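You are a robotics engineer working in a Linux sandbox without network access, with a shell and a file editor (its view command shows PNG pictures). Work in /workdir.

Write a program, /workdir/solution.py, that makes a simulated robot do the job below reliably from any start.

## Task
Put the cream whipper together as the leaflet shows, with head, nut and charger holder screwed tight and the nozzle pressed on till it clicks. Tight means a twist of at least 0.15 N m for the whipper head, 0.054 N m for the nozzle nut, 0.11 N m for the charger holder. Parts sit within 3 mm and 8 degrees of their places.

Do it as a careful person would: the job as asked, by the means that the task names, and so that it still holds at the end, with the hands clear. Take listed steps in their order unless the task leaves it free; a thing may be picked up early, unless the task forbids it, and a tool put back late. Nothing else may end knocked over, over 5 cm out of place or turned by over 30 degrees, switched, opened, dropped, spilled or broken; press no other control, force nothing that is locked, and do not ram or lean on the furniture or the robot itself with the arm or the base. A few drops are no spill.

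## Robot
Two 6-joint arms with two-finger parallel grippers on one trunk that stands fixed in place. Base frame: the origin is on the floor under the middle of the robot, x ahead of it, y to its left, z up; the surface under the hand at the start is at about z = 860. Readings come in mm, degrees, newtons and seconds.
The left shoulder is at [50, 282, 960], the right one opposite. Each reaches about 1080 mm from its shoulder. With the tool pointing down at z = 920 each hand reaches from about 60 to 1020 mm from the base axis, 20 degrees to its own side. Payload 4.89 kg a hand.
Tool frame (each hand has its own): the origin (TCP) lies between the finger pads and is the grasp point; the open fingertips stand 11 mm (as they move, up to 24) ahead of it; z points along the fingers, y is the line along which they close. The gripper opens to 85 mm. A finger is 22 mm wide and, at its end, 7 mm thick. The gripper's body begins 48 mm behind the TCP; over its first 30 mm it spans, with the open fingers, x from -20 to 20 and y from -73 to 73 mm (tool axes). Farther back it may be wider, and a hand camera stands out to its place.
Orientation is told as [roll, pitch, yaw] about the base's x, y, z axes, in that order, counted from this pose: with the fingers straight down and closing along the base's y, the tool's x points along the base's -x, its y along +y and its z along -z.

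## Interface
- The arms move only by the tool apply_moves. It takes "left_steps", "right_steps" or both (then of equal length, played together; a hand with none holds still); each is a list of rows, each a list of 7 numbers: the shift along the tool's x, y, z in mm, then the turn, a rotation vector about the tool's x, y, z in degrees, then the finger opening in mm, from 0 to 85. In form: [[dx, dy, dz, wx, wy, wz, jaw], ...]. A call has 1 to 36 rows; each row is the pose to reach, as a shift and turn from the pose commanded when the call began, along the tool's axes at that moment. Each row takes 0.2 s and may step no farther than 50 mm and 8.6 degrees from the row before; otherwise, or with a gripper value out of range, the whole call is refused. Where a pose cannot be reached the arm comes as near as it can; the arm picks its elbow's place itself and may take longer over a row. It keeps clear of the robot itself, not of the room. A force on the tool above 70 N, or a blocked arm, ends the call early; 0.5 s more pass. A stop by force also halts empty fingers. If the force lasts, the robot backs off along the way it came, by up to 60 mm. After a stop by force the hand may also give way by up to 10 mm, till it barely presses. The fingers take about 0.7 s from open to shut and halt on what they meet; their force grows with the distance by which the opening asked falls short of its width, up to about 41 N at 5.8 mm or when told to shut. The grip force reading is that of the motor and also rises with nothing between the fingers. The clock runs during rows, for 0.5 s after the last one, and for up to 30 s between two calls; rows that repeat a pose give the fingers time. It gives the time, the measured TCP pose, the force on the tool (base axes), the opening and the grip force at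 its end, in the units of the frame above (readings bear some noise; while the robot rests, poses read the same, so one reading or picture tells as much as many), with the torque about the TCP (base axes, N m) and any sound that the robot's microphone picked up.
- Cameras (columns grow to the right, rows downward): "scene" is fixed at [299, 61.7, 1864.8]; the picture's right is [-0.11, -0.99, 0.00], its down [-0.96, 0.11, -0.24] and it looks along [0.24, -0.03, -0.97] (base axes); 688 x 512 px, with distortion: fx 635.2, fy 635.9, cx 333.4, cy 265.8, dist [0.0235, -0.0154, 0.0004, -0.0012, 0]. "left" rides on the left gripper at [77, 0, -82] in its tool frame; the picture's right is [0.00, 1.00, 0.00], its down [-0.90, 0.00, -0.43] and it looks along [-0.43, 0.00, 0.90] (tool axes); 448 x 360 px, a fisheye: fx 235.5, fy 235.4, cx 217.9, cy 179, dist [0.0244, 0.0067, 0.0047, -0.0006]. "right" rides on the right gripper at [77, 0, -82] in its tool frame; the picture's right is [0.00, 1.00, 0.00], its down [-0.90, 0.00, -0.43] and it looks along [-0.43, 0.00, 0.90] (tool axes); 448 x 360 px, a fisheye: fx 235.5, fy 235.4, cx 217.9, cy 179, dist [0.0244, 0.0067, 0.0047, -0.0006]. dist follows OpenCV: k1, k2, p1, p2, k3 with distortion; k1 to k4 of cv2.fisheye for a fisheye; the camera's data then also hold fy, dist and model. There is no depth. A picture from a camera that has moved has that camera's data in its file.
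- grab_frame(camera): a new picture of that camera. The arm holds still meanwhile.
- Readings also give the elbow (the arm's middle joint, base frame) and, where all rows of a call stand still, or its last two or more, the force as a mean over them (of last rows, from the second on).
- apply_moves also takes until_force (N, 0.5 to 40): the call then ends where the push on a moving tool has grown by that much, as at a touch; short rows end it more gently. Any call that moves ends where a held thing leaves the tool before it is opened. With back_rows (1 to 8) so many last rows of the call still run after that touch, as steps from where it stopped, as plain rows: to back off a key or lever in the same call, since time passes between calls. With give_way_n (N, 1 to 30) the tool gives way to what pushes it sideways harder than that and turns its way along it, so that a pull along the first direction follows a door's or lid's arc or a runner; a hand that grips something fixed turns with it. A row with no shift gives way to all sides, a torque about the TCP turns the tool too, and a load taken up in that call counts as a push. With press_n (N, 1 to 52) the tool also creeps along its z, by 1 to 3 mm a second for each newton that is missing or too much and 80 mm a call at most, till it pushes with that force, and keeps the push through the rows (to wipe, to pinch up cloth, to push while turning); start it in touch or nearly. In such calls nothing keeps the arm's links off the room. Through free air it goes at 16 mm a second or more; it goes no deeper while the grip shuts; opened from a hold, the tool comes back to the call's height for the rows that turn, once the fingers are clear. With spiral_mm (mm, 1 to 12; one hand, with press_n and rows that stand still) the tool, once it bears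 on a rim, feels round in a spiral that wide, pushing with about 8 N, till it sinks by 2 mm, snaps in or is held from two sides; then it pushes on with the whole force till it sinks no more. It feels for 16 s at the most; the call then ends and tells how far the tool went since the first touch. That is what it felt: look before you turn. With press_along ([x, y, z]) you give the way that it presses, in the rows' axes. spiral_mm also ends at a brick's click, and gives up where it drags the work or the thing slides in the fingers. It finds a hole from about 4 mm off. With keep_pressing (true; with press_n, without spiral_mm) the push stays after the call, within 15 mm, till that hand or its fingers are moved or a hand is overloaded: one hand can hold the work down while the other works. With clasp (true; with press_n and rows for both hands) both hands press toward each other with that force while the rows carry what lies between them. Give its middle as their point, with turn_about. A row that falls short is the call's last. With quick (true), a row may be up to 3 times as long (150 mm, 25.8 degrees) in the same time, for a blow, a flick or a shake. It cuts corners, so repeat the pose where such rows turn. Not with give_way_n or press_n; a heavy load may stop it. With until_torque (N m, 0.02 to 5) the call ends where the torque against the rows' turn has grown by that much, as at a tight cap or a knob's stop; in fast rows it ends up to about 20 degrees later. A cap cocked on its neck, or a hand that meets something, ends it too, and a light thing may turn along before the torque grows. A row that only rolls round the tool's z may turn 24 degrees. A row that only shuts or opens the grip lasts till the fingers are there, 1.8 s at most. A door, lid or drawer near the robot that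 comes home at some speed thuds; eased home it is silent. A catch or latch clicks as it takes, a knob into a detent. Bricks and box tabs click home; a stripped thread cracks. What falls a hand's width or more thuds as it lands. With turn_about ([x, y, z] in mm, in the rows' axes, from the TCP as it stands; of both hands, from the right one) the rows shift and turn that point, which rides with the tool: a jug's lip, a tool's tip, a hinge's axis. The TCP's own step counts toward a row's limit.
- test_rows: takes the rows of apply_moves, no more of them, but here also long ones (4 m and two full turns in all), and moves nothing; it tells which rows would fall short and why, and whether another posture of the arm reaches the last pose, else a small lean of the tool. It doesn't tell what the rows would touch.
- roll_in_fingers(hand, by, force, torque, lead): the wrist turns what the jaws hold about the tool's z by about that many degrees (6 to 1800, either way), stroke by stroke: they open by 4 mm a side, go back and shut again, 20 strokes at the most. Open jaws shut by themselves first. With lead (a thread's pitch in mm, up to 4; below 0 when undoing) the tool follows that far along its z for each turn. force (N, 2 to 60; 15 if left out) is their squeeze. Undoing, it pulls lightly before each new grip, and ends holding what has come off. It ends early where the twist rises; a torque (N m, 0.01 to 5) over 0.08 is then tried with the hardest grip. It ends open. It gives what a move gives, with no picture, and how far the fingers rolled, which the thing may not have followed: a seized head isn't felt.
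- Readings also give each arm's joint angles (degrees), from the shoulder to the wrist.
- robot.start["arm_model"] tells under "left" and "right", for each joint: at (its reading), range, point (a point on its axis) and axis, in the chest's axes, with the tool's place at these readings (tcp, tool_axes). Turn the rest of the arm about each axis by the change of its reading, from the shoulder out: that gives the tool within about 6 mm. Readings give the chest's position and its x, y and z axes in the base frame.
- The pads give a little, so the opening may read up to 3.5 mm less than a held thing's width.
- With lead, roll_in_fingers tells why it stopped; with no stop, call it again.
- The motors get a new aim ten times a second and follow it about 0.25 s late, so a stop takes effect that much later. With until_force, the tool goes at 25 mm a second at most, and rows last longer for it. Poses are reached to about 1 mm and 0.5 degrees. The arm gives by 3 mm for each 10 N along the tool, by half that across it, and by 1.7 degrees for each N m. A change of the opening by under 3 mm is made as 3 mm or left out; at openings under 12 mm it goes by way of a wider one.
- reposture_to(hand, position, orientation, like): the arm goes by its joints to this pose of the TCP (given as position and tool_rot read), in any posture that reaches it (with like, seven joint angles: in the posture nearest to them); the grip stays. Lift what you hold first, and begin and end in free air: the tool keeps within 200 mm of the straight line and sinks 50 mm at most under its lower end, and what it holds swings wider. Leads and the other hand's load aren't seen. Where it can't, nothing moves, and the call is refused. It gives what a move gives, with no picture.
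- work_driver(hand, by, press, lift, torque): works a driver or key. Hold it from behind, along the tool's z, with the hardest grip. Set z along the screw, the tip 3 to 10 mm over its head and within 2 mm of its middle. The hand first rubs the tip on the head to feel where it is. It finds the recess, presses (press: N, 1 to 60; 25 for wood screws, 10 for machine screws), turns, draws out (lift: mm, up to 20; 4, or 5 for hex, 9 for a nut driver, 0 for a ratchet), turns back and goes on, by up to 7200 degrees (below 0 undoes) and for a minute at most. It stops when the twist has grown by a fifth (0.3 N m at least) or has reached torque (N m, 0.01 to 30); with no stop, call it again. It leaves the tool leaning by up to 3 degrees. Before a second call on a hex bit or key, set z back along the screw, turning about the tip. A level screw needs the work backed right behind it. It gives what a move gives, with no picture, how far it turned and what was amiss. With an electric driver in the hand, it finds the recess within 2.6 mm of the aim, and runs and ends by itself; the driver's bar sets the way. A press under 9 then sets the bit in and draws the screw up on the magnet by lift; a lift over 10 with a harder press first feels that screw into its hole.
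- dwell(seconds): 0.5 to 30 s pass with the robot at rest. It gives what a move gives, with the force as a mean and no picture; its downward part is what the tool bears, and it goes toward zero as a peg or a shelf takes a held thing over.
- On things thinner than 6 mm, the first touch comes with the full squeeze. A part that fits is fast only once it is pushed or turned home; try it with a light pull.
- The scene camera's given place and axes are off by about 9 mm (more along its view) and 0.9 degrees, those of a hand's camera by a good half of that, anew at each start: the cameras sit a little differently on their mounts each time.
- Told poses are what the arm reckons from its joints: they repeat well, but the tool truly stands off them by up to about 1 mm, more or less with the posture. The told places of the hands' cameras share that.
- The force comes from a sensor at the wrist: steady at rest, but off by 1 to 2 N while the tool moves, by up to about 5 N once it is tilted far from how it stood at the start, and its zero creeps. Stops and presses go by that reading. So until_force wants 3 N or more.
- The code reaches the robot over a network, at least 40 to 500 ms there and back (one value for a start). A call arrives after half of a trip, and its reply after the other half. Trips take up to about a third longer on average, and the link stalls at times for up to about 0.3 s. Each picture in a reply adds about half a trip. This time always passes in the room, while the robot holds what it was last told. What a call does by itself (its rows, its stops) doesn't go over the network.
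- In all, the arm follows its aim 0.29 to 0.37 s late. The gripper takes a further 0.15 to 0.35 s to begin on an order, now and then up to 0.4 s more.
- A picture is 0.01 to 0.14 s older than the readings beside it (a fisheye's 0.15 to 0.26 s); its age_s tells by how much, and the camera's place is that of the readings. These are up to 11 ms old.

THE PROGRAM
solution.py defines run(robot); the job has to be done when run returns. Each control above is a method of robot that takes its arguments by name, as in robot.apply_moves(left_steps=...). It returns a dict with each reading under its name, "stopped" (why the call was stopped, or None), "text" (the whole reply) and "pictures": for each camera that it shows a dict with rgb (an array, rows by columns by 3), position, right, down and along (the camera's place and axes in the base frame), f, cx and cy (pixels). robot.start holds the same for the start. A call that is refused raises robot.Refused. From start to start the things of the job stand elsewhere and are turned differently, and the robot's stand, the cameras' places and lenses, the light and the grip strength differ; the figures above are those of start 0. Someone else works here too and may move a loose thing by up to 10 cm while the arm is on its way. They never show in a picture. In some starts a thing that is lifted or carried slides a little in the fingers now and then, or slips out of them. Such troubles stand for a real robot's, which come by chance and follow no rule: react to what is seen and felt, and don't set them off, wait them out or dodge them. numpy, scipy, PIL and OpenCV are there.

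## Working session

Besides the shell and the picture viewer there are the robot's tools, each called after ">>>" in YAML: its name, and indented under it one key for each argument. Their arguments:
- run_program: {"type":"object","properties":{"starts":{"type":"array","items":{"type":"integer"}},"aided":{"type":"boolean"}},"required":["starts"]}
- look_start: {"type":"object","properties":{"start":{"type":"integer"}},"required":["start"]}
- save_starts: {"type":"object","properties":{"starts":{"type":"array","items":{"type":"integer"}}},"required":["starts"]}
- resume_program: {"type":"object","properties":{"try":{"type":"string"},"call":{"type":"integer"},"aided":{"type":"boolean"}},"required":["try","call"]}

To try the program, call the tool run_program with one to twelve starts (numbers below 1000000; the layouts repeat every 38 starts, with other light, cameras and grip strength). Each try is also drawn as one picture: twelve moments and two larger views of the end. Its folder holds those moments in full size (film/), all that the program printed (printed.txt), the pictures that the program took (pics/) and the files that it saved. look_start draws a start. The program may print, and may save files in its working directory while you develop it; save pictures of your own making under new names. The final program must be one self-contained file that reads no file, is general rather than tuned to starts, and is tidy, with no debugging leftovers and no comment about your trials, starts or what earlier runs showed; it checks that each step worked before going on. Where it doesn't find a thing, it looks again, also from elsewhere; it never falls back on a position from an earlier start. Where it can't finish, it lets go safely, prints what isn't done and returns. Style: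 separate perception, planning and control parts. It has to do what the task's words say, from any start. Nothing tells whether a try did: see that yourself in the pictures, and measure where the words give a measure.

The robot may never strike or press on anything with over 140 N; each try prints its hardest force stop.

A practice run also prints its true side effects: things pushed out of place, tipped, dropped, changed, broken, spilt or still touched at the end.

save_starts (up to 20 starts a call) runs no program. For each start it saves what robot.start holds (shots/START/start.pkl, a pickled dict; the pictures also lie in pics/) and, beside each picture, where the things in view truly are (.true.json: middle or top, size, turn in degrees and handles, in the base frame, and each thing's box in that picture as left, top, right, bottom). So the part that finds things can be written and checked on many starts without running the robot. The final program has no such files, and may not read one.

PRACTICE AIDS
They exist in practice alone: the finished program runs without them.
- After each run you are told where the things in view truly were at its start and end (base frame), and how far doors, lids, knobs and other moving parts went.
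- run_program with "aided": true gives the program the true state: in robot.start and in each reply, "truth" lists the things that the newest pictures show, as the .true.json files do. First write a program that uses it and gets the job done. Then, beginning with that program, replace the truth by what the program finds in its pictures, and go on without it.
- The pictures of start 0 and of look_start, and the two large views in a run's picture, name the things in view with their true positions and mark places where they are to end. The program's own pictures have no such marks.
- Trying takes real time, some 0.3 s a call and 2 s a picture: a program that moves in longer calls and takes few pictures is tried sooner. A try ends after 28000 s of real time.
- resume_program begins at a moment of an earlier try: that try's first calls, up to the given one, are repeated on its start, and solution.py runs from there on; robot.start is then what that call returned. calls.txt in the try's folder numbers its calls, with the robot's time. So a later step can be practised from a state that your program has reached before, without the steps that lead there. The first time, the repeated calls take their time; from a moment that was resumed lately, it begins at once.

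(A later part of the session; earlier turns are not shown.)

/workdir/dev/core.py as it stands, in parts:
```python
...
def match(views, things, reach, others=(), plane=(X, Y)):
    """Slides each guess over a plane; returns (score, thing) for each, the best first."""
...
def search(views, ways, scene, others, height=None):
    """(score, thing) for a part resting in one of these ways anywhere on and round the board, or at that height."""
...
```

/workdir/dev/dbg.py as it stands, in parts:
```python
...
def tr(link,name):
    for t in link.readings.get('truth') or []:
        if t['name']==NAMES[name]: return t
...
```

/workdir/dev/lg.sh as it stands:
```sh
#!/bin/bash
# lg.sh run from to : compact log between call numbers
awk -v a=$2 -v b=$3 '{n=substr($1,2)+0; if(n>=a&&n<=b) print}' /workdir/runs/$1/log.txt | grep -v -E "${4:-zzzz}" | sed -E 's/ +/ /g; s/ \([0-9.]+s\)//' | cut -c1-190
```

```bash
cd /workdir && grep -E 'INJ|!! |> fit' runs/036_start49/log.txt | cut -c1-100; dev/lg.sh 036_start49 30 75 'search 6'
```

```text
[46 114]    INJECTED DROP holder [401.5, 30.8, 1080.1]
[47 116] !! in set_down the holder has slipped out
[47 116] !! in handle the holder has slipped out
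[48 118] > fit tube
[80 196] > fit gasket
[116 272] > fit head
[132 313]    INJECTED DROP head [430.9, 67.3, 1057.7]
[133 315] !! in insert the head has slipped out
[147 338] > fit gasket
[164 407] !! in handle the right arm was held up
[165 410] > fit gasket
[183 454] !! in handle the head has slipped out
[199 483] > fit gasket
[288 737] !! in insert the head does not go onto its seat
[298 756] > fit gasket
[315 797] !! in handle the head has shifted
[329 821] > fit gasket
[400 1022] > fit nut
[460 1184] !! in land the nut did not meet its seat
[460 1184] !! in insert the nut did not meet its seat
[480 1234] !! in handle the nut has shifted
[564 1440] !! in land the nut did not meet its seat
[564 1440] !! in insert the nut did not meet its seat
[595 1515] !! in land the nut did not meet its seat
[595 1515] !! in insert the nut did not meet its seat
[653 1653] !! in handle the nut has shifted
[830 2120] !! in finish the nut did not sit right
[30 62] calibrate [-1.97 -1.28 -2.08 -0.01 -0.05 0.02] 0.88 bottle [428.8 53.6 872. ] yaw0 tilt0.0 | true d[-0.2 -0.4] z[872.0, 1007.0] tilt0
[30 62] find_whipper 12 0.63 bottle [428.8 53.6 872. ] yaw0 tilt0.0 | true d[-0.2 -0.4] z[872.0, 1007.0] tilt0
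[30 62] search 12 0.78 head [503.3 322.7 872. ] yaw-16 tilt0.0 | true d[-0.4 0.3] z[872.0, 916.0] tilt0
[30 62] search 12 0.85 tube [380. 144.7 872. ] yaw0 tilt0.0 | true d[-0. -0.3] z[872.0, 924.0] tilt0
[30 62] search 12 0.87 gasket [410.3 333.5 890. ] yaw0 tilt0.0 | true d[0.3 0.5] z[890.0, 894.0] tilt0
[30 62] search 12 0.79 holder [ 358.6 -108.9 886.7] az120 | true d[ 0.3 -0.8] z[866.0, 904.0] tilt90
[30 62] search 12 0.88 charger [ 465.1 -113.9 872. ] yaw0 tilt0.0 | true d[1.1 0.1] z[872.0, 937.0] tilt0
[30 62] search 12 0.72 nozzle [ 380. -139.2 872. ] yaw0 tilt0.0 | true d[-0. 8.8] z[870.0, 890.0] tilt90
[30 62] search 12 0.72 nut [ 379.9 -150.4 872. ] yaw0 tilt0.0 | true d[-106.1 7.6] z[868.0, 893.0] tilt90
[30 62] adjust_mount [-1.4 -0.34 -2.56 0.38 -0.24 0.16]
[30 62] adjust_mount [-1.56 3.4 0.14 -0.25 -0.23 0.23]
[30 62] > bring_in
[30 62] > handle holder
[30 62] plan_handling holder right merit 11.9 [338.2 -73. 903.5] yaw-60 ax[ 0.25 -0.43 -0.87] -> [500.6 193.2 913.2] yaw-60 ax[-0.43 0.75 -0.5 ]
[31 74] mv r 1 [329.8, -450.0, 1199.9] -0.1 F [0.3, 0.1, -0.2] Tz 0.0 w 70.4 
[38 94] recognise [34, 36, 38] 0.19 holder [342.8 -83. 872. ] yaw0 tilt0.0 | true d[ 2.8 -7. ] z[866.0, 904.0] tilt90
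[38 94] recognise [34, 36, 38] 0.72 holder [ 358.1 -108.9 886.7] az119 | true d[-0.1 -0.7] z[866.0, 904.0] tilt90
[38 94] plan_handling holder right merit 11.9 [337.8 -73. 903.5] yaw-61 ax[ 0.25 -0.44 -0.87] -> [500.6 193.2 913.2] yaw-60 ax[-0.43 0.75 -0.5 ]
[39 98] mv r 1 [340.6, -76.4, 936.6] -90.1 F [0.5, -0.2, 0.0] Tz 0.0 w 40.3 
[41 101] track [41] 0.60 holder [ 357.3 -107.7 886.7] az119 | true d[-0.8 0.4] z[866.0, 904.0] tilt90
[42 104] mv r 9 until_for=6 [337.8, -72.9, 903.5] -60.7 F [1.8, 0.2, 0.0] Tz -0.2 w 40.3 
[43 106] mv r 1 [338.0, -72.8, 903.7] -60.5 F [1.8, 0.1, -0.2] Tz -0.19 w 26.9 
[44 109] > set_down
[46 114] mv r 1 [401.5, 30.8, 1080.1] -61.5 F [0.9, -0.9, -0.7] Tz -0.03 w 34.7 heard: thud
[46 114] INJECTED DROP holder [401.5, 30.8, 1080.1]
[47 116] mv r 1 [401.5, 30.8, 1080.1] -61.5 F [0.7, -0.9, -0.8] Tz -0.03 w 0.0 heard: thud, thud, thud
[47 116] !! in set_down the holder has slipped out
[47 116] !! in handle the holder has slipped out
[47 116] > free_hands
[48 118] > fit tube
[48 118] > handle tube
[48 118] plan_handling tube left merit 13.3 [380. 144.7 940. ] yaw-20 ax[ 0. 0. -1.] -> None
[49 120] mv l 1 [330.0, 450.1, 1199.4] 0.2 F [-0.2, -0.4, -0.6] Tz 0.0 w 70.4 
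[56 136] find_whipper [54, 56] 0.63 bottle [428.8 53.9 872. ] yaw0 tilt0.0 | true d[-0.2 -0.1] z[872.0, 1007.0] tilt0
[60 147] recognise [58, 60] 0.65 tube [380.1 145.1 872. ] yaw0 tilt0.0 | true d[0.1 0.1] z[872.0, 924.0] tilt0
[60 147] recognise [58, 60] 0.26 tube [353.1 149.4 886. ] az1 | true d[-1.3 5.1] z[872.0, 924.0] tilt0
[60 147] recognise [58, 60] 0.32 tube [380.1 145. 924. ] az0 | true d[0.1 0. ] z[872.0, 924.0] tilt0
[60 147] plan_handling tube left merit 13.3 [380.1 145.1 940. ] yaw-20 ax[ 0. 0. -1.] -> None
[61 151] mv l 1 [380.3, 144.8, 959.4] -90.0 F [0.0, -0.1, -0.1] Tz 0.01 w 52.5 
[63 154] track [63] 0.66 tube [380.3 145.1 872. ] yaw0 tilt0.0 | true d[0.3 0.1] z[872.0, 924.0] tilt0
[64 157] mv l 6 until_for=6 [380.6, 145.1, 940.4] -20.0 F [0.2, -0.2, 0.0] Tz 0.02 w 52.5 
[65 159] mv l 1 [380.6, 145.1, 940.4] -20.0 F [0.3, -0.2, 0.0] Tz 0.02 w 28.0 
[66 161] > insert tube
[66 161] plan_insertion [ 429.2 53.6 1033.4] yaw-35 ax[ 0. -0. -1.]
[66 161] plan_ascent [413.6 142.3 995.4] yaw-35 ax[ 0. -0. -1.]
[70 176] mv l 36 until_for=3.0 [429.6, 53.8, 1043.4] -35.4 F [0.0, 0.1, -0.3] Tz 0.03 w 28.0 
[71 179] mv l 13 until_for=3.0 [430.1, 53.9, 1033.4] -35.4 F [-0.4, 0.3, 0.0] Tz 0.01 w 28.0 stopped in row 11 (left hand): the force on t
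[71 179] = land 0.0
[71 179] > secure tube
[73 182] mv l 1 [430.1, 53.9, 1033.4] -35.4 F [-0.1, 0.4, -0.2] Tz 0.01 w 52.0 
[74 184] > finish tube
[75 186] mv l 1 [429.7, 53.7, 1063.1] -35.4 F [-0.2, 0.1, -1.1] Tz -0.01 w 70.1 
```

```bash
cd /workdir && dev/lg.sh 036_start49 400 482 'search 6 .* (holder|charger)'
```

```text
[400 1022] > fit nut
[400 1022] > handle nut
[400 1022] plan_handling nut right merit 2.4 [ 379.6 -150.4 901.4] yaw90 ax[ 0. 0. -1.] -> None
[401 1025] mv r 1 [330.3, -449.8, 1199.8] -0.1 F [0.3, -0.1, 0.4] Tz 0.0 w 69.1 
[406 1040] find_whipper [404, 406] 0.68 head [431.8 50.6 997. ] yaw-119 tilt0.0 | true d[-0.2 -0.2] z[997.0, 1041.0] tilt0
[410 1049] recognise [408, 410] 0.32 nut [ 381.1 -157.6 872. ] yaw0 tilt0.0 | true d[-104.9 0.4] z[868.0, 893.0] tilt90
[410 1049] recognise [408, 410] 0.42 nut [ 380.3 -142.4 881.3] az-97 | true d[-107.2 3.4] z[868.0, 893.0] tilt90
[410 1049] plan_handling nut right merit 2.9 [ 377.9 -162.3 899.5] yaw83 ax[ 0.04 0.34 -0.94] -> [ 426.7 -206.7 899.5] yaw-45 ax[ 0.24 -0.24 -0.94]
[412 1054] mv r 1 [379.4, -150.7, 943.8] 120.0 F [0.2, -0.3, 0.0] Tz 0.0 w 29.1 
[414 1057] track [414] 0.37 nut [ 380.8 -136.6 881.3] az-93 | true d[-105.9 9.2] z[868.0, 893.0] tilt90
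[415 1060] mv r 8 until_for=6 [378.0, -161.7, 899.5] 83.1 F [-1.1, -0.4, 1.8] Tz 0.03 w 29.1 
[416 1062] mv r 1 [378.0, -161.7, 899.6] 83.1 F [-1.0, -0.3, 2.1] Tz 0.01 w 16.0 
[417 1064] TRUTH piping nozzle [380.0, -147.0, 880.0] -> [380.0, -147.0, 900.0] tilt 90
[417 1064] > set_down
[418 1069] TRUTH piping nozzle [380.0, -147.0, 900.0] -> [437.0, -217.0, 900.0] tilt 90
[419 1073] TRUTH piping nozzle [437.0, -217.0, 900.0] -> [437.0, -217.0, 880.0] tilt 90
[419 1073] mv r 16 until_for=3.0 [426.7, -206.8, 899.9] -45.0 F [1.0, -0.1, 1.6] Tz -0.05 w 16.0 stopped in row 13 (right hand): the force on 
[421 1076] mv r 1 [426.6, -206.8, 899.9] -45.0 F [0.7, -0.2, 1.1] Tz -0.05 w 28.8 
[422 1078] > handle nut
[422 1078] plan_handling nut right merit 11.8 [ 424.2 -204.3 899.8] yaw-45 ax[ 0.35 -0.35 -0.87] -> [ 388. -233.1 894.9] yaw30 ax[-0.75 -0.43 -0.5 ]
[423 1081] mv r 1 [426.7, -206.6, 934.0] -45.0 F [0.8, -0.4, 0.4] Tz -0.07 w 70.1 
[429 1095] recognise [425, 427, 429] 0.31 nut [ 433. -209.1 872. ] yaw0 tilt0.0 | true d[-53. -51.1] z[868.0, 893.0] tilt90
[429 1095] recognise [425, 427, 429] 0.38 nut [ 448.2 -230.9 881.3] az130 | true d[-45.7 -63.6] z[868.0, 893.0] tilt90
[429 1095] plan_handling nut right merit 4.7 [ 433.3 -213.4 899.5] yaw-50 ax[ 0.32 -0.38 -0.87] -> [418. 228.7 895. ] yaw-30 ax[-0.75 0.43 -0.5 ]
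[430 1100] mv r 1 [432.1, -211.7, 925.8] 120.0 F [0.2, -0.4, 0.5] Tz 0.0 w 29.1 
[432 1106] track [432] 0.52 nut [ 446.7 -226.5 881.3] az139 | true d[-48.5 -60.5] z[868.0, 893.0] tilt90
[433 1109] mv r 8 until_for=6 [433.4, -213.3, 899.3] -49.8 F [1.8, -0.1, 0.7] Tz -0.18 w 29.1 
[434 1110] mv r 1 [433.3, -213.3, 899.3] -49.8 F [1.6, -0.2, 0.5] Tz -0.14 w 16.0 
[435 1113] TRUTH piping nozzle [437.0, -218.0, 880.0] -> [437.0, -218.0, 900.0] tilt 89
[435 1113] > set_down
[436 1120] TRUTH piping nozzle [437.0, -218.0, 900.0] -> [401.0, 239.0, 909.0] tilt 1
[437 1124] TRUTH piping nozzle [401.0, 239.0, 909.0] -> [401.0, 239.0, 891.0] tilt 1
[437 1124] mv r 16 until_for=3.0 [418.2, 229.2, 897.5] -30.0 F [1.3, -2.5, -0.7] Tz -0.08 w 16.0 stopped in row 12 (right hand): the force on 
[439 1127] mv r 1 [418.2, 229.1, 897.5] -30.0 F [1.4, -2.5, -1.9] Tz -0.07 w 28.8 
[440 1129] > handle nut
[440 1129] plan_handling nut left merit 14.0 [402.7 238.2 903.8] yaw140 ax[ 0. 0. -1.] -> None
[441 1132] mv l 1 [329.5, 449.7, 1200.8] 0.1 F [1.0, 0.5, -0.4] Tz 0.0 w 70.1 
[446 1146] find_whipper [444, 446] 0.63 head [431.6 50.6 997. ] yaw-119 tilt0.0 | true d[-0.3 -0.3] z[997.0, 1041.0] tilt0
[450 1155] recognise [448, 450] 0.37 nut [402. 240.1 872. ] yaw0 tilt0.0 | true d[-84. 398.1] z[868.0, 893.0] tilt90
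[450 1155] recognise [448, 450] 0.33 nut [405.7 245.8 881.3] az-136 | true d[-89.1 395.3] z[868.0, 893.0] tilt90
[450 1155] plan_handling nut left merit 14.0 [402. 240.1 901.4] yaw140 ax[ 0. 0. -1.] -> None
[451 1159] mv l 1 [403.0, 238.2, 933.5] -60.0 F [1.1, 0.6, 0.2] Tz 0.01 w 29.1 
[453 1166] track [453] 0.34 nut [395.6 243.8 872. ] yaw0 tilt0.0 | true d[-90.4 401.8] z[868.0, 893.0] tilt90
[454 1170] mv l 10 until_for=6 [402.3, 240.3, 901.6] 139.8 F [0.8, 0.4, 0.0] Tz 0.01 w 29.1 
[455 1172] mv l 1 [402.3, 240.3, 901.6] 139.8 F [0.9, 0.5, 0.1] Tz 0.0 w 16.0 
[456 1174] TRUTH piping nozzle [402.0, 240.0, 891.0] -> [402.0, 240.0, 911.0] tilt 1
[456 1174] > insert nut
[456 1174] plan_insertion [ 439.5 64.6 1056.6] yaw140 ax[-0. -0. -1.]
[456 1174] plan_ascent [413. 156.9 926.6] yaw140 ax[-0. -0. -1.]
[457 1176] TRUTH piping nozzle [402.0, 240.0, 911.0] -> [413.0, 157.0, 916.0] tilt 1
[458 1179] TRUTH piping nozzle [413.0, 157.0, 916.0] -> [440.0, 65.0, 1073.0] tilt 1
[459 1179] track [459] 0.56 head [431.4 50.8 997. ] yaw-119 tilt0.0 | true d[-0.6 -0. ] z[997.0, 1041.0] tilt0
[460 1184] TRUTH piping nozzle [440.0, 65.0, 1073.0] -> [440.0, 65.0, 1049.0] tilt 0
[460 1184] mv l 17 until_for=3.0 [440.1, 64.6, 1059.8] 139.8 F [1.0, 0.5, -0.4] Tz 0.0 w 16.0 
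[460 1184] !! in land the nut did not meet its seat
[460 1184] !! in insert the nut did not meet its seat
[460 1184] > free_hands
[461 1186] TRUTH piping nozzle [440.0, 65.0, 1049.0] -> [440.0, 65.0, 1072.0] tilt 0
[461 1186] > set_down
[462 1191] TRUTH piping nozzle [440.0, 65.0, 1072.0] -> [401.0, 240.0, 911.0] tilt 0
[463 1194] TRUTH piping nozzle [401.0, 240.0, 911.0] -> [402.0, 241.0, 891.0] tilt 0
[463 1194] mv l 16 until_for=3.0 [402.0, 240.5, 901.4] 139.8 F [1.4, 0.3, 0.4] Tz -0.01 w 16.0 stopped in row 14 (left hand): the force on t
[465 1198] mv l 1 [402.0, 240.5, 901.4] 140.3 F [1.0, 0.2, 0.1] Tz 0.0 w 29.6 
[467 1202] > handle nut
[467 1202] plan_handling nut left merit 14.0 [401.9 240.5 901.2] yaw140 ax[ 0. 0. -1.] -> None
[468 1205] mv l 1 [401.9, 239.9, 985.5] 140.3 F [1.2, 0.3, -1.4] Tz -0.02 w 70.4 
[473 1217] find_whipper [471, 473] 0.63 head [431.9 50.6 997. ] yaw-119 tilt0.0 | true d[-0.1 -0.2] z[997.0, 1041.0] tilt0
[477 1226] recognise [475, 477] 0.34 nut [402.7 242. 872. ] yaw0 tilt0.0 | true d[-83.3 400. ] z[868.0, 893.0] tilt90
[477 1226] recognise [475, 477] 0.33 nut [406.6 247.1 881.3] az-147 | true d[-89.6 398.4] z[868.0, 893.0] tilt90
[477 1226] plan_handling nut left merit 14.0 [402.7 242. 901.4] yaw140 ax[ 0. 0. -1.] -> None
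[478 1230] mv l 1 [402.1, 240.6, 931.4] 59.9 F [0.5, 0.4, -0.3] Tz 0.01 w 29.1 
[480 1234] track [480] 0.35 nut [395.9 244. 872. ] yaw0 tilt0.0 | true d[-90.1 402. ] z[868.0, 893.0] tilt90
[480 1234] !! in handle the nut has shifted
[480 1234] > free_hands
[481 1236] > handle nut
[481 1236] plan_handling nut left merit 14.1 [395.9 244. 901.4] yaw140 ax[ 0. 0. -1.] -> None
[482 1240] mv l 1 [402.8, 241.9, 978.8] 140.1 F [0.6, 0.9, -1.2] Tz -0.01 w 70.7 
```

```bash
cd /workdir && cat src/c_find.py src/b_view.py
```

```text
FAINTLY_SEEN, SEEN, CLEARLY_SEEN, BEYOND_DOUBT = 0.2, 0.3, 0.45, 0.72


def ramp(values, low, high):
    return np.clip((values - low) / (high - low), 0, 1)


def colour_maps(rgb):
    """For each colour, how much each pixel looks like it and unlike the wood, from 0 to 1."""
    red, green, blue = cv2.split(np.log(cv2.GaussianBlur(rgb.astype(np.float32), (0, 0), 0.8) + 12))
    warm, lime, light = red - blue, 2 * green - red - blue, (red + green + blue) / 3
    wood = (warm > 0.12) & (lime > 0) & (light > np.median(light)) | (light == light.max())
    pale = 1 - warm / max(np.median(warm[wood]), 0.12)
    lime, light = lime - np.median(lime[wood]), light - np.median(light[wood])
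    return {"red": ramp(-lime, 0.15, 0.45),
            "gold": ramp(lime, 0.06, 0.22),
            "black": ramp(pale, -0.3, 0.3) * ramp(-light, 0.4, 0.9),
            "white": ramp(pale, 0.1, 0.85) * ramp(light, -0.5, 0.0) * ramp(-lime, -0.02, 0.07),
            "steel": ramp(pale, 0.0, 0.7) * ramp(light, -1.2, -0.6) * ramp(-lime, -0.02, 0.07)}


def edge_field(tones):
    """Each pixel's edge direction as a doubled angle, about 1 long where the edge is clear."""
    dx, dy = (cv2.Sobel(tones, cv2.CV_32F, *order, scale=1 / 8) for order in ((1, 0), (0, 1)))
    xx, yy, xy = (dx * dx).sum(axis=2), (dy * dy).sum(axis=2), (dx * dy).sum(axis=2)
    return cv2.merge([xx - yy, 2 * xy]) / (xx + yy + 36)[..., None]


def sample(image, pixels):
    return cv2.remap(image, pixels.astype(np.float32), None, cv2.INTER_LINEAR, borderMode=cv2.BORDER_REPLICATE)


def halo(pixels, width=3.0, count=32):
    """Pixels round the hull of the given ones, and for each the nearest given one."""
    hull = cv2.convexHull(pixels.astype(np.float32))[:, 0]
    hull = np.vstack([hull, hull[:1]])
    run = np.concatenate([[0], np.cumsum(np.linalg.norm(np.diff(hull, axis=0), axis=1))])
    ring = np.column_stack([np.interp(np.linspace(0, run[-1], count, endpoint=False), run, c) for c in hull.T])
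    out = unit(np.roll(ring, -1, axis=0) - np.roll(ring, 1, axis=0))[:, ::-1] * [1, -1]
    return ring + width * out, np.linalg.norm(ring[:, None] - pixels, axis=2).argmin(axis=1)


def evidence(view, thing, shifts, others):
    """How well the thing, moved by each shift, agrees with the view, and how much the view counts."""
    points, pixels, normals = view.outline(thing, others)
    face = thing.face[view.sees(thing.face, others)]
    if len(points) < 10 or len(face) < 12:
        return 0.0, 0.0

    def moved(points, pixels):
        rates = np.stack([view.project(points + axis) - view.project(points) for axis in (X, Y, Z)])
        return pixels + np.tensordot(shifts, rates, 1)

    doubled = np.column_stack([normals[:, 0] ** 2 - normals[:, 1] ** 2, 2 * normals[:, 0] * normals[:, 1]])
    lines = (sample(view.edge_field, moved(points, pixels)) * doubled).sum(axis=2).mean(axis=1)
    weight = (len(face) / len(thing.shape.face)) ** 2 / view.pixel_size(thing.middle) ** 2
    if thing.shape.colour == "wood":
        return lines, weight
    colour, (around, nearest) = view.colours[thing.shape.colour], halo(pixels)
    inside = sample(colour, moved(face, view.project(face))).mean(axis=1)
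    outside = sample(colour, moved(points[nearest], around)).mean(axis=1)
    return 0.65 * lines + 0.35 * (inside - outside) / (1.2 - outside), weight


def match(views, things, reach, others=(), plane=(X, Y)):
    """Slides each guess over a plane; returns (score, thing) for each, the best first."""
    step = max(0.7, 1.4 * min(view.pixel_size(things[0].middle) for view in views))
    ticks = step * np.arange(-np.ceil(reach / step), np.ceil(reach / step) + 1)
    shifts = np.array(list(itertools.product(ticks, repeat=len(plane)))) @ np.array(plane)
    results = []
    for thing in things:
        found = [evidence(view, thing, shifts, others) for view in views]
        scores = sum(score * weight for score, weight in found) / (sum(weight for _, weight in found) + 0.1)
        results.append((float(np.max(scores)), thing.shifted(shifts[np.argmax(scores)])))
    return sorted(results, key=lambda result: -result[0])


def spots(views, guesses, grid, others, count):
    """(score, place) where on a level grid the colour of a part, guessed at the origin, shows best."""
    cell = np.linalg.norm(grid[0, 1] - grid[0, 0])
    face = np.vstack([guess.face for guess in guesses])
    points, total, weights = grid + Z * face[:, 2].mean(), 0.0, 0.0
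    for view in views:
        pixels = view.project(points)
        weight = sample(view.free_pixels(others), pixels) * view.in_picture(pixels)
        weight *= (view.focal[0] / np.linalg.norm(points - view.camera.p, axis=2)) ** 2
        total += weight * np.log(sample(view.colours[guesses[0].shape.colour], pixels) + 0.1)
        weights += weight
    shown = np.exp((total + 0.05 * np.log(0.1)) / (weights + 0.05)).astype(np.float32) - 0.1
    radii = np.hypot(face[:, 0], face[:, 1]) / cell
    size = 2 * int(max(radii.max(), guesses[0].shape.radius / cell)) + 5
    offsets = np.mgrid[-size:size + 1, -size:size + 1]
    rings = np.hypot(*offsets)
    kernel = (np.exp(-(rings[..., None] - radii) ** 2) / (radii + 1)).sum(axis=2)
    strokes = [(np.abs(np.tensordot(heading(angle)[:2], offsets, 1)) < 0.6) & (rings < 0.7 * size)
               for angle in range(0, 180, 15)]
    ground = np.max([cv2.morphologyEx(shown, cv2.MORPH_OPEN, stroke.astype(np.uint8)) for stroke in strokes], axis=0)
    score = cv2.filter2D((shown - ground) / (1.2 - ground), -1, kernel / kernel.sum())
    peaks = (score == cv2.dilate(score, np.ones((size // 2,) * 2, np.uint8))) & (score > 0.02)
    return sorted(zip(score[peaks], grid[peaks]), key=lambda spot: -spot[0])[:count]


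def level_grid(frame, half, step=2.5):
    a, b = (np.arange(-h, h + 1, step) for h in half)
    return frame.to_world(np.stack(np.meshgrid(a, b, [0.0]), axis=-1)[:, :, 0])


def find_board(views):
    """The board's pose, told by the gasket on its post and by the board's edges, or None."""
    grid = level_grid(Pose([520, 0, BOARD_TOP + POST.height]), (320, 560))
    results = [(0.9, None)]
    for view in views:
        for _, spot in spots([view], [Thing(GASKET, Pose())], grid, (), 3):
            score, gasket = match([view], [Thing(GASKET, Pose(spot))], 8)[0]
            if score > SEEN:
                boards = [Thing(BOARD, upright(gasket.pose.at_height(BOARD_TOP).p, yaw) @ Pose(-POST_AT))
                          for yaw in np.arange(-30, 30.1, 0.75)]
                lines, board = match(views, boards, 8)[0]
                results.append((score + 2 * lines, board.pose))
    return best_of(results)[1]


def attitudes(shape):
    """Lists of guesses at the origin, one list for each way in which the part can rest, the likeliest first."""
    standing = [Thing(shape, upright([0, 0, 0], yaw)) for yaw in range(0, 360, 15 if shape.name == "head" else 360)]
    yield standing
    if shape is GASKET:
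        yield [standing[0].shifted(Z * POST.height)]
    if shape.name in ROLLING:
        yield [lying(shape, np.zeros(3), azimuth) for azimuth in range(0, 360, 12)]
    if shape.name in FLAT_TOPPED:
        yield [Thing(shape, along(Z * shape.skin[:, 2].max(), -Z))]


def polish(views, thing, others):
    """(score, thing) of the best fit of a thing that is known to within about 2 mm."""
    if thing.shape is HEAD and not thing.standing:
        thing = match(views, [thing.spun(angle) for angle in range(0, 360, 10)], 0, others)[0][1]
    freedoms = [slide(X, 4), slide(Y, 4), slide(Z, 0.3)] + [swing(Z, 8)] * thing.has_heading
    (fit,), _, _ = refine(views, [thing], freedoms, others, spans=(3, 2, 1.5, 1.5))
    return match(views, [fit], 0, others)[0][0], Thing(thing.shape, fit.pose.at_height(thing.pose.p[2]))


def best_of(results):
    return max(results, key=lambda result: result[0], default=(0.0, None))


def track(views, thing, others, reach):
    """(score, thing) for a thing that may have shifted a little since it was last seen."""
    angles = (-16, -8, 0, 8, 16) if thing.has_heading else (0,)
    guesses = [Thing(thing.shape, thing.pose.turned(Z * angle, thing.middle)) for angle in angles]
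    return polish(views, match(views, guesses, reach, others)[0][1], others)


def recognise(views, guesses, spot, floors, others):
    """(score, thing) for the best of the guesses, set down near a spot on one of the floors."""
    placed = [guess.shifted([*spot[:2], floor]) for guess in guesses for floor in floors]
    ranked = match(views, placed, max(9, 0.3 * guesses[0].shape.height * (not guesses[0].standing)), others)
    turned_round = [result for result in ranked if result[1].pose.axis @ ranked[0][1].pose.axis < -0.9]
    return best_of(polish(views, thing, others) for _, thing in ranked[:2] + turned_round[:1])


def search(views, ways, scene, others, height=None):
    """(score, thing) for a part resting in one of these ways anywhere on and round the board, or at that height."""
    grid = level_grid((scene.board @ Pose([-20, 0, 0])).at_height(height or BOARD_TOP), (175, 450))
    results = []
    for guesses in ways:
        found = spots(views, guesses, grid, others, 4)
        for shown, spot in found:
            if shown > 0.3 * found[0][0]:
                score, thing = recognise(views, guesses, spot, [height] if height else scene.floors(spot), others)
                results.append((score + 0.3 * shown, thing))
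        if best_of(results)[0] > BEYOND_DOUBT:
            break
    return best_of(results)


def find_whipper(views, scene):
    """(score, thing) for the part that marks the whipper, wherever that now stands."""
    landmark, covers = scene.landmark, scene.on_landmark
    score, seen = track(views, landmark, covers, 6)
    if score < CLEARLY_SEEN:
        _, far = search(views, [next(attitudes(joined(landmark, covers)))], scene, [], landmark.pose.p[2])
        better, far = (0.0, None) if far is None else polish(views, far, [])
        if better > max(score + 0.05, SEEN + 0.05):
            return better, Thing(landmark.shape, far.pose)
    return score, seen


def gauge(views, thing, others, rise):
    """(score, thing) for a part near its seat that may sit too high, off centre or askew."""
    guesses = [thing.shifted(Z * height) for height in np.arange(0, rise, 1.5)]
    freedoms = [slide(X, 3), slide(Y, 3), slide(Z, 3), swing(X, 2), swing(Y, 2)]
    fits = [refine(views, [guess], freedoms + [swing(Z, 8)] * (thing.shape is HEAD), others)[0][0]
            for _, guess in match(views, guesses, 3, others)[:2]]
    return match(views, fits, 0, others)[0]


def find_held_ring(view, load):
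    """The gasket in the tool's frame: as it was taken, unless the view shows that it has slid or drooped."""
    ring, (sideways, closing, _) = load.carried_by(view.tool), view.tool.R.T
    pinch = ring.middle + closing * GRIPS["gasket"].off_centre
    guesses = [Thing(GASKET, ring.pose.turned(sideways * droop, pinch).turned(closing * twist, pinch))
               for droop in range(-80, 1, 8) for twist in range(-32, 33, 8)]
    freedoms = [slide(X, 3), slide(Y, 3), swing(X, 3), swing(Y, 3)]
    fits = [refine([view], [guess], freedoms)[0][0] for _, guess in match([view], guesses, 12)[:3]]
    score, seen = match([view], fits, 0)[0]
    slid = np.linalg.norm(seen.middle - ring.middle) > 1.5 or seen.pose.axis @ ring.pose.axis < np.cos(np.radians(6))
    return seen.seen_from(view.tool) if slid and score > SEEN else load


def find_newest(views, scene):
    """The part fitted last as the views show it, or None if they rather show the whipper without it."""
    *earlier, previous, newest = (scene.parts[name] for name in scene.fitted)
    name = newest.shape.name
    around = [thing for thing in earlier + [previous] if thing.shape.name not in COVERED_BY.get(name, ())]
    score, seen = gauge(views, newest, around, min(SEATS[name].entry, 14))
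    return seen if score > max(SEEN, track(views, previous, earlier, 3)[0] - 0.08) else None


def calibrate(views, bottle):
    """Finds how a hand's camera truly sits from views of the bottle's mouth all round.

    Returns that mount, the bottle, and the share of the mouth's outline that lies on edges.
    """
    mouth = Thing(MOUTH, bottle.pose.shifted(Z * BOTTLE.height))
    fits = [[match([view], [mouth.shifted(unit(view.camera.p - mouth.middle) * nearer)], 26)[0] for view in views]
            for nearer in range(-24, 25, 4)]
    best = max(fits, key=lambda fit: sum(score for score, _ in fit))
    seen = [view.camera.to_local(thing.pose.p) for view, (_, thing) in zip(views, best)]

    def misses(values):
        for view in views:
            view.set_mount(values[:6])
        true = mouth.pose.p + [*values[6:], 0]
        return np.concatenate([view.camera.to_local(true) - point for view, point in zip(views, seen)]
                              + [values[:6] / MOUNT_DOUBT / 2])

    values = least_squares(misses, np.zeros(8), loss="soft_l1").x
    (mouth,), (share,), mount = refine(views, [mouth.shifted([*values[6:], 0])], [slide(X, 5), slide(Y, 5)],
                                       spans=(3, 2, 2, 1.5, 1.5), mount=values[:6])
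    return mount, Thing(BOTTLE, mouth.pose.at_height(BOARD_TOP)), share


def adjust_mount(views, mount, scene):
    """Refines a mount, its lean above all, on the round parts that show sharp edges."""
    things = [Thing(MOUTH, scene.parts["bottle"].pose.shifted(Z * BOTTLE.height))]
    things += [scene.parts[name] for name in ("gasket", "tube") if name in scene.parts]
    others = [scene.parts[name] for name in ("head", "holder", "charger") if name in scene.parts]
    return refine(views, things, [slide(X, 5), slide(Y, 5)], others, mount=mount)[2]

# ======================================================================================
# Perception
# ======================================================================================

def fingertip(opening):
    """How far the fingertips stand ahead of the TCP at this opening."""
    return 24.0 - 57.15 + np.sqrt(57.15 ** 2 - (opening / 2 - 6.0) ** 2)


def finger_boxes(opening):
    """Lowest and highest corners, in the tool's frame, of boxes round the pads and their links."""
    half, tip = opening / 2, fingertip(opening)
    pad = [(-11.5, half - 0.5, tip - 42), (11.5, half + 8, tip + 0.5)]
    link = [(-20, min(half, 12), -60), (20, half + 30, tip - 37)]
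    return np.sort(np.array([pad, link, np.multiply(pad, [1, -1, 1]), np.multiply(link, [1, -1, 1])]), axis=1)


class View:
    """One picture with its camera model; mount corrects the told place of the camera."""

    def __init__(self, picture, mount, tool, opening):
        self.rgb, self.tool, self.fingers = picture["rgb"], tool, finger_boxes(opening)
        u, _, v = np.linalg.svd(np.column_stack([picture["right"], picture["down"], picture["along"]]))
        self.told = Pose(picture["position"], u @ v)
        self.focal = np.array([picture["f"], picture["fy"]])
        self.centre = np.array([picture["cx"], picture["cy"]])
        self.dist = np.array(picture["dist"], float)
        self.size = np.array(self.rgb.shape[1::-1])
        self.set_mount(mount)
        red, green, blue = cv2.split(cv2.GaussianBlur(self.rgb.astype(np.float32), (0, 0), 0.6))
        self.tones = cv2.merge([(red + green + blue) / 3, 1.3 * (red - blue), 1.3 * (red - 2 * green + blue) / 2])
        self.edge_field, self.colours = edge_field(self.tones), colour_maps(self.rgb)

    def set_mount(self, mount):
        self.camera = self.told @ Pose(mount[:3], turn(mount[3:]))

    def project(self, points):
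        q, k = self.camera.to_local(points), self.dist
        off = np.hypot(q[..., 0], q[..., 1]) + 1e-9
        angle = np.arctan2(off, q[..., 2])
        bent = angle * np.polyval([k[3], k[2], k[1], k[0], 1], np.minimum(angle, 1.4) ** 2)
        return q[..., :2] * (bent / off)[..., None] * self.focal + self.centre

    def pixel_size(self, point):
        return float(np.linalg.norm(point - self.camera.p) / self.focal[0])

    def in_picture(self, pixels):
        return np.all((pixels > 4) & (pixels < self.size - 5), axis=-1)

    def behind_hand(self, points):
        """Which points the camera's own gripper hides."""
        eye = self.tool.to_local(self.camera.p)
        way = self.tool.to_local(points) - eye + 1e-9
        ends = (self.fingers - eye)[:, :, None] / way
        enter, leave = ends.min(axis=1).max(axis=2), ends.max(axis=1).min(axis=2)
        return ((enter < leave) & (enter < 1) & (leave > 0)).any(axis=0)

    def sees(self, points, others=()):
        seen = self.in_picture(self.project(points)) & ~self.behind_hand(points)
        for other in others:
            seen &= ~other.hides(points, self.camera.p)
        return seen

    def free_pixels(self, others):
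        """1 where neither the gripper nor one of the other things covers the picture."""
        free = np.ones(self.rgb.shape[:2], np.float32)
        corners = [self.tool.to_world(np.stack(np.meshgrid(*box.T), axis=-1).reshape(-1, 3)) for box in self.fingers]
        for points in corners + [other.skin for other in others]:
            cv2.fillConvexPoly(free, cv2.convexHull(np.round(self.project(points)).astype(np.int32)), 0)
        return cv2.erode(free, np.ones((5, 5), np.uint8))

    def outline(self, thing, others=(), gap=2.5):
        """Visible edge points of a thing: base frame, pixels, and normals in the picture."""
        pose = thing.pose
        points, tangents = thing.shape.edges(pose.to_local(self.camera.p), gap * self.pixel_size(thing.middle))
        points, tangents = pose.to_world(points), tangents @ pose.R.T
        seen = self.sees(points, others)
        points, pixels = points[seen], self.project(points[seen])
        way = unit(self.project(points + 0.1 * tangents[seen]) - pixels)
        return points, pixels, way[:, ::-1] * [-1, 1]

    def nearest_edges(self, pixels, normals, span):
        """Distance along each normal to the best edge within the span, and its strength (0 to 1)."""
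        offsets = np.arange(-span - 0.75, span + 0.76, 0.25)
        line = pixels[:, None] + normals[:, None] * offsets[None, :, None]
        sideways = (normals[:, ::-1] * [-1, 1])[:, None]
        tones = sum(cv2.remap(self.tones, (line + k * sideways).astype(np.float32), None, cv2.INTER_CUBIC,
                              borderMode=cv2.BORDER_REPLICATE) for k in (-1, 0, 1)) / 3
        slope = np.linalg.norm(tones[:, 4:] - tones[:, :-4], axis=2)
        left, middle, right, offsets = slope[:, :-2], slope[:, 1:-1], slope[:, 2:], offsets[3:-3]
        merit = np.minimum(middle, 25) * np.exp(-0.7 * (offsets / span) ** 2) * (middle >= left) * (middle > right)
        best = np.arange(len(pixels)), merit.argmax(axis=1)
        fine = (left[best] - right[best]) / np.minimum(left[best] - 2 * middle[best] + right[best], -1e-6) / 8
        strength = np.clip((middle[best] - 2.5) / 12, 0, 1) * (merit[best] > 0)
        return (offsets[best[1]] + np.clip(fine, -0.2, 0.2)), strength


def slide(direction, doubt):
    """A freedom of a fit: a shift along a direction, with the doubt about its first guess."""
    return np.concatenate([direction, np.zeros(3)]), doubt


def swing(axis, doubt):
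    return np.concatenate([np.zeros(3), axis]), doubt


MOUNT_DOUBT = np.array([5.0, 5.0, 7.0, 0.5, 0.5, 0.5])


def refine(views, things, freedoms, others=(), spans=(4, 3, 2, 1.5, 1.5), mount=None):
    """Draws the things' outlines onto the edges in the views; given a mount, fits that as well.

    Returns the things, the share of each outline that lies on edges, and the mount.
    """
    twists = np.array([twist for twist, _ in freedoms])
    count, doubts = len(twists), np.tile([doubt for _, doubt in freedoms], len(things)).astype(float)
    values, shared = np.zeros(len(doubts)), []
    if mount is not None:
        shared = list(len(values) + np.arange(6))
        doubts, values = np.concatenate([doubts, MOUNT_DOUBT]), np.concatenate([values, mount])
    stiffness = np.diag(1.0 / doubts ** 2)

    def placed(i, x):
        move = x[i * count:(i + 1) * count] @ twists
        return Thing(things[i].shape, things[i].pose.turned(move[3:], things[i].middle).shifted(move[:3]))

    def aim(view, x):
        if shared:
            view.set_mount(x[shared])

    for span in spans:
        normal_matrix, gradient, tally = stiffness.copy(), -stiffness @ values, np.zeros((2, len(things)))
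        for i, view in itertools.product(range(len(things)), views):
            aim(view, values)
            thing, free = placed(i, values), list(range(i * count, (i + 1) * count)) + shared
            points, pixels, normals = view.outline(thing, [o for o in others if o.shape is not thing.shape])
            if len(points) < 6:
                continue
            offsets, strength = view.nearest_edges(pixels, normals, span)
            tally[:, i] += np.sum(strength * np.exp(-0.5 * (offsets / 0.7) ** 2)), len(points)
            weights, local, columns = strength / (1 + (offsets / (0.3 * span)) ** 2), thing.pose.to_local(points), []
            for nudge in 0.01 * np.eye(len(values))[free]:
                aim(view, values + nudge)
                moved = view.project(placed(i, values + nudge).pose.to_world(local))
                columns.append(((moved - pixels) * normals).sum(axis=1) / 0.01)
            jacobian = np.column_stack(columns)
            normal_matrix[np.ix_(free, free)] += jacobian.T @ (jacobian * weights[:, None])
            gradient[free] += jacobian.T @ (weights * offsets)
        values = values + np.linalg.solve(normal_matrix, gradient)
    for view in views:
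        aim(view, values)
    return [placed(i, values) for i in range(len(things))], tally[0] / (tally[1] + 1), values[shared]
```

```bash
cd /workdir && cat > dev/st.py <<'EOF'
import re,glob,collections,numpy as np,sys
pat=sys.argv[1] if len(sys.argv)>1 else '03[3-9]'
looks=collections.defaultdict(list); widths=collections.defaultdict(list); tr=collections.defaultdict(list); se=collections.defaultdict(list)
for f in sorted(glob.glob(f'/workdir/runs/{pat}_*/log.txt')):
    cur={}; name=None; prev=''
    for l in open(f):
        m=re.match(r'\[(\d+) \d+\] (recognise|track|search) (\[.*?\]|\d+) ([\d.]+) (\w+) .*true d\[(.*?)\] z\[(.*?)\] tilt(\d+)',l)
        if m:
            d=np.hypot(*map(float,m[6].split())); st='yaw' in l; ok=d<4 and (st==(int(m[8])<20) or m[5]=='gasket')
            if m[2]=='recognise':
                k=(m[1],m[5])
                if k not in cur or float(m[4])>cur[k][0]: cur[k]=(float(m[4]),ok,f[14:26],m[1])
            elif m[2]=='track' and ',' not in m[3] and m[5]==name: tr[m[5]].append((float(m[4]),ok,f[14:26],m[1]))
            elif m[2]=='search': se[m[5]].append((float(m[4]),d<8 and (st==(int(m[8])<20) or m[5]=='gasket'),f[14:26],m[1]))
        m=re.search(r'> handle (\w+)',l)
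        if m: name=m[1]
        if '> insert' in l or '> free' in l or '> set_down' in l: name=None
        if name and 'until_for=6' in prev and ' mv ' in l and 'stopped' not in prev: widths[name].append(float(re.search(r' w ([\d.]+)',l)[1]))
        prev=l
    for k,v in cur.items(): looks[k[1]].append(v)
for title,D in(('search',se),('look',looks),('track',tr)):
    print(title)
    for n,v in D.items():
        g=sorted(x[0] for x in v if x[1]); b=sorted((x for x in v if not x[1]),reverse=True)
        print(' ',n,len(g),g[:4],np.round(np.median(g),2),'| bad',[(x[0],x[2][:3]+':'+x[2][9:11],x[3]) for x in b[:6]])
for n,v in widths.items(): print(n,sorted(collections.Counter(np.round(v,1)).items()).__repr__().replace('np.float64','').replace('(','').replace(')',''))
EOF
python3 dev/st.py
```

```text
search
  bottle 49 [0.46, 0.48, 0.58, 0.6] 0.79 | bad [(0.84, '036:83', '16'), (0.84, '035:83', '16'), (0.82, '034:50', '16'), (0.81, '033:50', '16'), (0.79, '036:77', '17'), (0.76, '035:83', '16')]
  head 94 [0.5, 0.53, 0.54, 0.56] 0.76 | bad [(0.88, '036:88', '200'), (0.87, '036:88', '244'), (0.85, '036:88', '225'), (0.55, '035:77', '153'), (0.54, '035:77', '233'), (0.5, '035:80', '197')]
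  tube 48 [0.29, 0.69, 0.74, 0.74] 0.83 | bad [(0.26, '035:51', '86'), (0.23, '035:51', '108')]
  gasket 67 [0.78, 0.79, 0.79, 0.86] 0.93 | bad [(0.15, '034:49', '176'), (0.08, '036:54', '115'), (0.08, '034:49', '253'), (0.07, '034:49', '195'), (0.07, '034:49', '138')]
  holder 179 [0.48, 0.49, 0.5, 0.5] 0.75 | bad [(0.31, '036:49', '667'), (0.27, '036:49', '329'), (0.27, '036:49', '199'), (0.27, '036:49', '147')]
  charger 179 [0.62, 0.68, 0.69, 0.72] 0.87 | bad []
  nozzle 171 [0.42, 0.47, 0.57, 0.57] 0.79 | bad [(0.81, '036:49', '329'), (0.81, '036:49', '147'), (0.72, '036:49', '30'), (0.43, '035:78', '268')]
  nut 105 [0.39, 0.43, 0.47, 0.47] 0.6 | bad [(0.72, '036:49', '329'), (0.72, '036:49', '30'), (0.72, '036:49', '147'), (0.7, '035:80', '197'), (0.68, '036:80', '217'), (0.68, '036:80', '142')]
look
  nozzle 79 [0.32, 0.36, 0.43, 0.47] 0.64 | bad [(0.1, '034:56', '362')]
  tube 44 [0.59, 0.6, 0.61, 0.61] 0.66 | bad [(0.17, '033:41', '39'), (0.11, '035:51', '38'), (0.07, '036:76', '40'), (0.04, '035:76', '40')]
  gasket 53 [0.81, 0.82, 0.83, 0.83] 0.88 | bad []
  head 51 [0.36, 0.37, 0.46, 0.5] 0.64 | bad [(0.73, '036:88', '258'), (0.61, '036:49', '228'), (0.6, '036:83', '214'), (0.59, '036:82', '191'), (0.51, '036:51', '194'), (0.4, '035:77', '215')]
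  nut 84 [0.38, 0.39, 0.39, 0.41] 0.54 | bad [(0.48, '036:86', '260'), (0.44, '036:49', '650'), (0.43, '036:49', '632'), (0.43, '036:49', '528'), (0.42, '036:49', '410'), (0.41, '036:49', '510')]
  charger 22 [0.63, 0.66, 0.69, 0.69] 0.74 | bad []
  holder 49 [0.4, 0.46, 0.48, 0.48] 0.59 | bad []
track
  nozzle 75 [0.26, 0.33, 0.37, 0.38] 0.58 | bad [(0.08, '034:57', '373'), (0.07, '034:57', '347'), (0.06, '034:57', '398'), (0.03, '034:57', '423')]
  tube 44 [0.57, 0.58, 0.58, 0.58] 0.65 | bad []
  gasket 53 [0.72, 0.77, 0.78, 0.79] 0.8 | bad []
  head 46 [0.5, 0.52, 0.53, 0.55] 0.62 | bad [(0.78, '036:83', '199'), (0.76, '036:88', '260'), (0.64, '036:49', '180'), (0.44, '036:49', '315'), (0.43, '035:77', '217'), (0.43, '035:77', '164')]
  nut 77 [0.28, 0.3, 0.33, 0.38] 0.51 | bad [(0.53, '036:49', '635'), (0.53, '036:49', '513'), (0.52, '036:49', '432'), (0.51, '036:49', '531'), (0.49, '036:49', '653'), (0.42, '033:47', '259')]
  charger 22 [0.55, 0.66, 0.68, 0.68] 0.73 | bad []
  holder 49 [0.36, 0.41, 0.42, 0.44] 0.59 | bad []
nozzle [11.6, 1, 14.8, 1, 15.5, 3, 15.6, 6, 15.7, 2, 15.8, 4, 15.9, 1, 16.0, 15, 16.1, 1, 16.3, 6, 16.4, 12, 16.5, 1, 16.6, 2, 38.0, 1]
tube [27.7, 1, 27.9, 1, 28.0, 3, 28.1, 2, 28.3, 2, 28.4, 6, 28.5, 5, 28.8, 4, 28.9, 2]
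gasket [5.6, 5, 6.0, 3, 9.2, 3, 9.5, 1, 9.6, 8, 9.7, 1, 9.8, 2, 9.9, 4, 10.1, 4, 10.2, 2, 10.4, 9, 10.5, 5, 10.6, 2]
head [57.1, 1, 57.2, 4, 57.3, 3, 57.4, 1, 57.5, 2, 57.6, 14, 57.7, 10, 57.9, 2, 58.0, 11, 58.1, 3, 58.3, 1, 58.4, 1, 58.5, 1, 62.4, 2]
nut [16.0, 7, 16.3, 1, 17.6, 52, 17.7, 4, 17.9, 1, 18.2, 1, 18.3, 1, 18.5, 4, 18.7, 7, 18.8, 1, 18.9, 6]
charger [17.2, 3, 17.3, 1, 17.6, 7, 17.9, 4, 18.0, 7]
holder [26.8, 9, 26.9, 10, 28.1, 2, 28.3, 4, 28.4, 5, 28.5, 2, 28.8, 13, 28.9, 2]
```

```bash
cd /workdir && dev/lg.sh 036_start80 142 142 | grep nut;  grep -E 'INJ|!! |> fit' runs/036_start51/log.txt | cut -c1-100 | tail -22; dev/lg.sh 036_start51 345 440 'search 6 .* (holder|charger|nozzle)' | head -50
```

```text
[142 308] search 6 0.68 nut [428.9 32.8 872. ] yaw0 tilt0.0 | true d[-0.1 -5.2] z[868.0, 893.0] tilt90
[149 312] !! in insert the head has slipped out
[164 332] > fit gasket
[268 604] > fit nut
[306 688]    INJECTED DROP nut [561.4, 5.8, 1081.9]
[307 689] !! in insert the nut has slipped out
[322 709] !! in handle no hand gets at the nut
[323 717] !! in handle no hand gets at the nut
[338 737] !! in handle no hand gets at the nut
[437 982] !! in finish the nut did not sit right
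[483 1077] > fit nozzle
[521 1163]    INJECTED DROP nozzle [503.8, -34.6, 1099.5]
[522 1164] !! in insert the nozzle has slipped out
[551 1218] !! in set_down the right arm finds no free way
[551 1218] !! in handle the right arm finds no free way
[571 1260] !! in set_down the right arm finds no free way
[571 1260] !! in handle the right arm finds no free way
[607 1325] !! in set_down the right arm finds no free way
[607 1325] !! in handle the right arm finds no free way
[643 1387] !! in set_down the right arm finds no free way
[643 1387] !! in handle the right arm finds no free way
[678 1451] !! in set_down the right arm finds no free way
[678 1451] !! in handle the right arm finds no free way
[354 766] find_whipper 6 0.46 head [546.8 12. 997. ] yaw161 tilt0.0 | true d[0.2 0.4] z[997.0, 1041.0] tilt0
[354 766] search 6 0.26 nut [667.3 72.8 869.3] az-91 | true d[104.1 53.5] z[1035.0, 1060.0] tilt0
[354 766] > finish nut
[355 774] mv l 1 [330.1, 450.0, 1199.9] 0.0 F [0.7, -1.0, -0.3] Tz 0.02 w 70.6 
[360 785] find_whipper [358, 360] 0.55 head [547. 12. 997.] yaw162 tilt0.0 | true d[0.5 0.4] z[997.0, 1041.0] tilt0
[360 785] > touch_top nut
[362 788] mv l 1 [546.5, 12.0, 1085.8] 29.8 F [0.5, -0.7, -0.6] Tz 0.02 w 0.0 
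[364 794] mv l 20 until_for=3.0 [562.3, 7.0, 1084.1] -29.8 F [0.4, -0.7, 0.5] Tz 0.04 w 0.0 stopped in row 10 (left hand): the force on t
[364 794] = touch_top 8.9
[365 795] > mend nut
[365 795] plan_steadying left 24.3 [543.8 17.5 966.8] yaw-60 ax[ 0.46 -0.79 -0.41]
[365 795] > steady
[366 800] mv l 1 [562.2, 7.0, 1104.2] -29.8 F [0.7, -1.0, -0.6] Tz 0.02 w 85.3 
[368 808] mv l 14 until_for=8 [543.6, 17.6, 966.4] -60.3 F [-2.2, -2.0, -1.3] Tz 0.34 w 85.3 
[369 810] mv l 1 [543.4, 17.6, 966.5] -60.4 F [-2.2, -1.8, -1.1] Tz 0.31 w 61.2 
[370 811] mv r 1 [329.7, -450.1, 1200.0] -0.1 F [-0.8, -0.6, 0.2] Tz -0.01 w 69.1 
[375 820] find_whipper [373, 375] 0.60 head [546.9 12.3 997. ] yaw161 tilt0.0 | true d[0.4 0.7] z[997.0, 1041.0] tilt0
[375 820] plan_regrip right 9.3 [ 562.1 7.2 1065.3] yaw54 ax[ 0. 0. -1.]
[377 824] mv r 1 [546.8, 11.5, 1086.4] -29.6 F [-1.2, 0.1, -0.5] Tz -0.01 w 29.2 
[379 830] mv r 10 until_for=6 [562.7, 7.3, 1065.4] 53.9 F [-1.4, 0.0, 0.4] Tz 0.0 w 29.2 
[380 832] mv r 1 [563.0, 7.2, 1065.6] 53.9 F [0.2, -0.5, 1.0] Tz 0.0 w 18.4 
[381 835] TRUTH whipper bottle [547.0, 12.0, 940.0] -> [548.0, 5.0, 942.0] tilt 6
[381 835] TRUTH measuring tube [546.0, 12.0, 991.0] -> [551.0, -1.0, 994.0] tilt 6
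[381 835] TRUTH head gasket [546.0, 13.0, 1011.0] -> [552.0, -1.0, 1014.0] tilt 6
[381 835] TRUTH whipper head [544.0, 5.0, 1019.0] -> [561.0, -3.0, 1022.0] tilt 6
[381 835] mv r 13 press_n=5 [560.9, 11.9, 1069.7] -170.4 F [-1.7, 13.0, 4.0] Tz -0.18 w 18.0 
[381 835] > secure nut
[382 844] TRUTH whipper bottle [548.0, 5.0, 942.0] -> [545.0, 10.0, 940.0] tilt 2
[382 844] TRUTH measuring tube [551.0, -1.0, 994.0] -> [545.0, 7.0, 992.0] tilt 2
[382 844] TRUTH head gasket [552.0, -1.0, 1014.0] -> [544.0, 8.0, 1012.0] tilt 2
[382 844] TRUTH whipper head [561.0, -3.0, 1022.0] -> [544.0, -1.0, 1020.0] tilt 2
[382 844] mv r 29 press_n=5 until_tor=0.07 [565.0, 7.6, 1064.2] -138.1 F [9.7, 1.3, 4.4] Tz 0.02 w 17.6 
[384 848] TRUTH whipper bottle [546.0, 9.0, 940.0] -> [549.0, 9.0, 940.0] tilt 1
[384 848] TRUTH measuring tube [545.0, 7.0, 992.0] -> [549.0, 7.0, 992.0] tilt 1
[384 848] TRUTH head gasket [545.0, 7.0, 1012.0] -> [549.0, 8.0, 1012.0] tilt 1
[384 848] TRUTH whipper head [544.0, -1.0, 1020.0] -> [549.0, 0.0, 1020.0] tilt 1
[384 848] TRUTH nozzle nut [562.0, 4.0, 1047.0] -> [567.0, 6.0, 1047.0] tilt 1
[384 848] mv r 1 [566.5, 7.7, 1064.1] -138.1 F [-1.4, -0.6, 0.7] Tz -0.01 w 28.4 
[386 851] plan_regrip right 12.2 [ 562.1 7.2 1063.5] yaw180 ax[ 0. 0. -1.]
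[389 864] mv r 10 until_for=6 [562.1, 7.3, 1063.1] 180.0 F [-1.1, -1.0, 0.2] Tz 0.0 w 28.4 
[390 866] mv r 1 [562.1, 6.9, 1063.2] 180.0 F [-0.6, -2.1, 0.4] Tz 0.0 w 17.6 
[391 874] TRUTH whipper head [549.0, 0.0, 1019.0] -> [548.0, 3.0, 1019.0] tilt 0
[391 874] mv r 28 press_n=5 until_tor=0.07 [561.9, 6.1, 1061.5] -138.4 F [-1.1, -4.0, 4.9] Tz 0.02 w 17.6 
[393 877] mv r 1 [562.2, 5.8, 1062.0] -138.5 F [-1.0, -1.1, 0.9] Tz -0.01 w 28.4 
[394 879] plan_regrip right 12.2 [ 562.1 7.2 1062.6] yaw180 ax[ 0. 0. -1.]
[396 884] mv r 3 until_for=6 [562.1, 7.5, 1063.3] -179.7 F [-0.5, -0.2, 0.7] Tz 0.0 w 28.4 
[397 885] mv r 1 [562.1, 7.5, 1063.4] -179.7 F [-1.0, -0.3, 0.7] Tz 0.0 w 17.6 
[398 892] mv r 28 press_n=5 until_tor=0.07 [563.4, 5.8, 1062.1] -138.4 F [0.0, -3.4, 4.6] Tz 0.0 w 17.6 
[400 894] mv r 1 [562.3, 7.1, 1062.2] -138.6 F [-0.7, -0.2, -0.3] Tz 0.0 w 28.4 
[401 896] plan_regrip right 12.2 [ 562.1 7.2 1062.4] yaw180 ax[ 0. 0. -1.]
```

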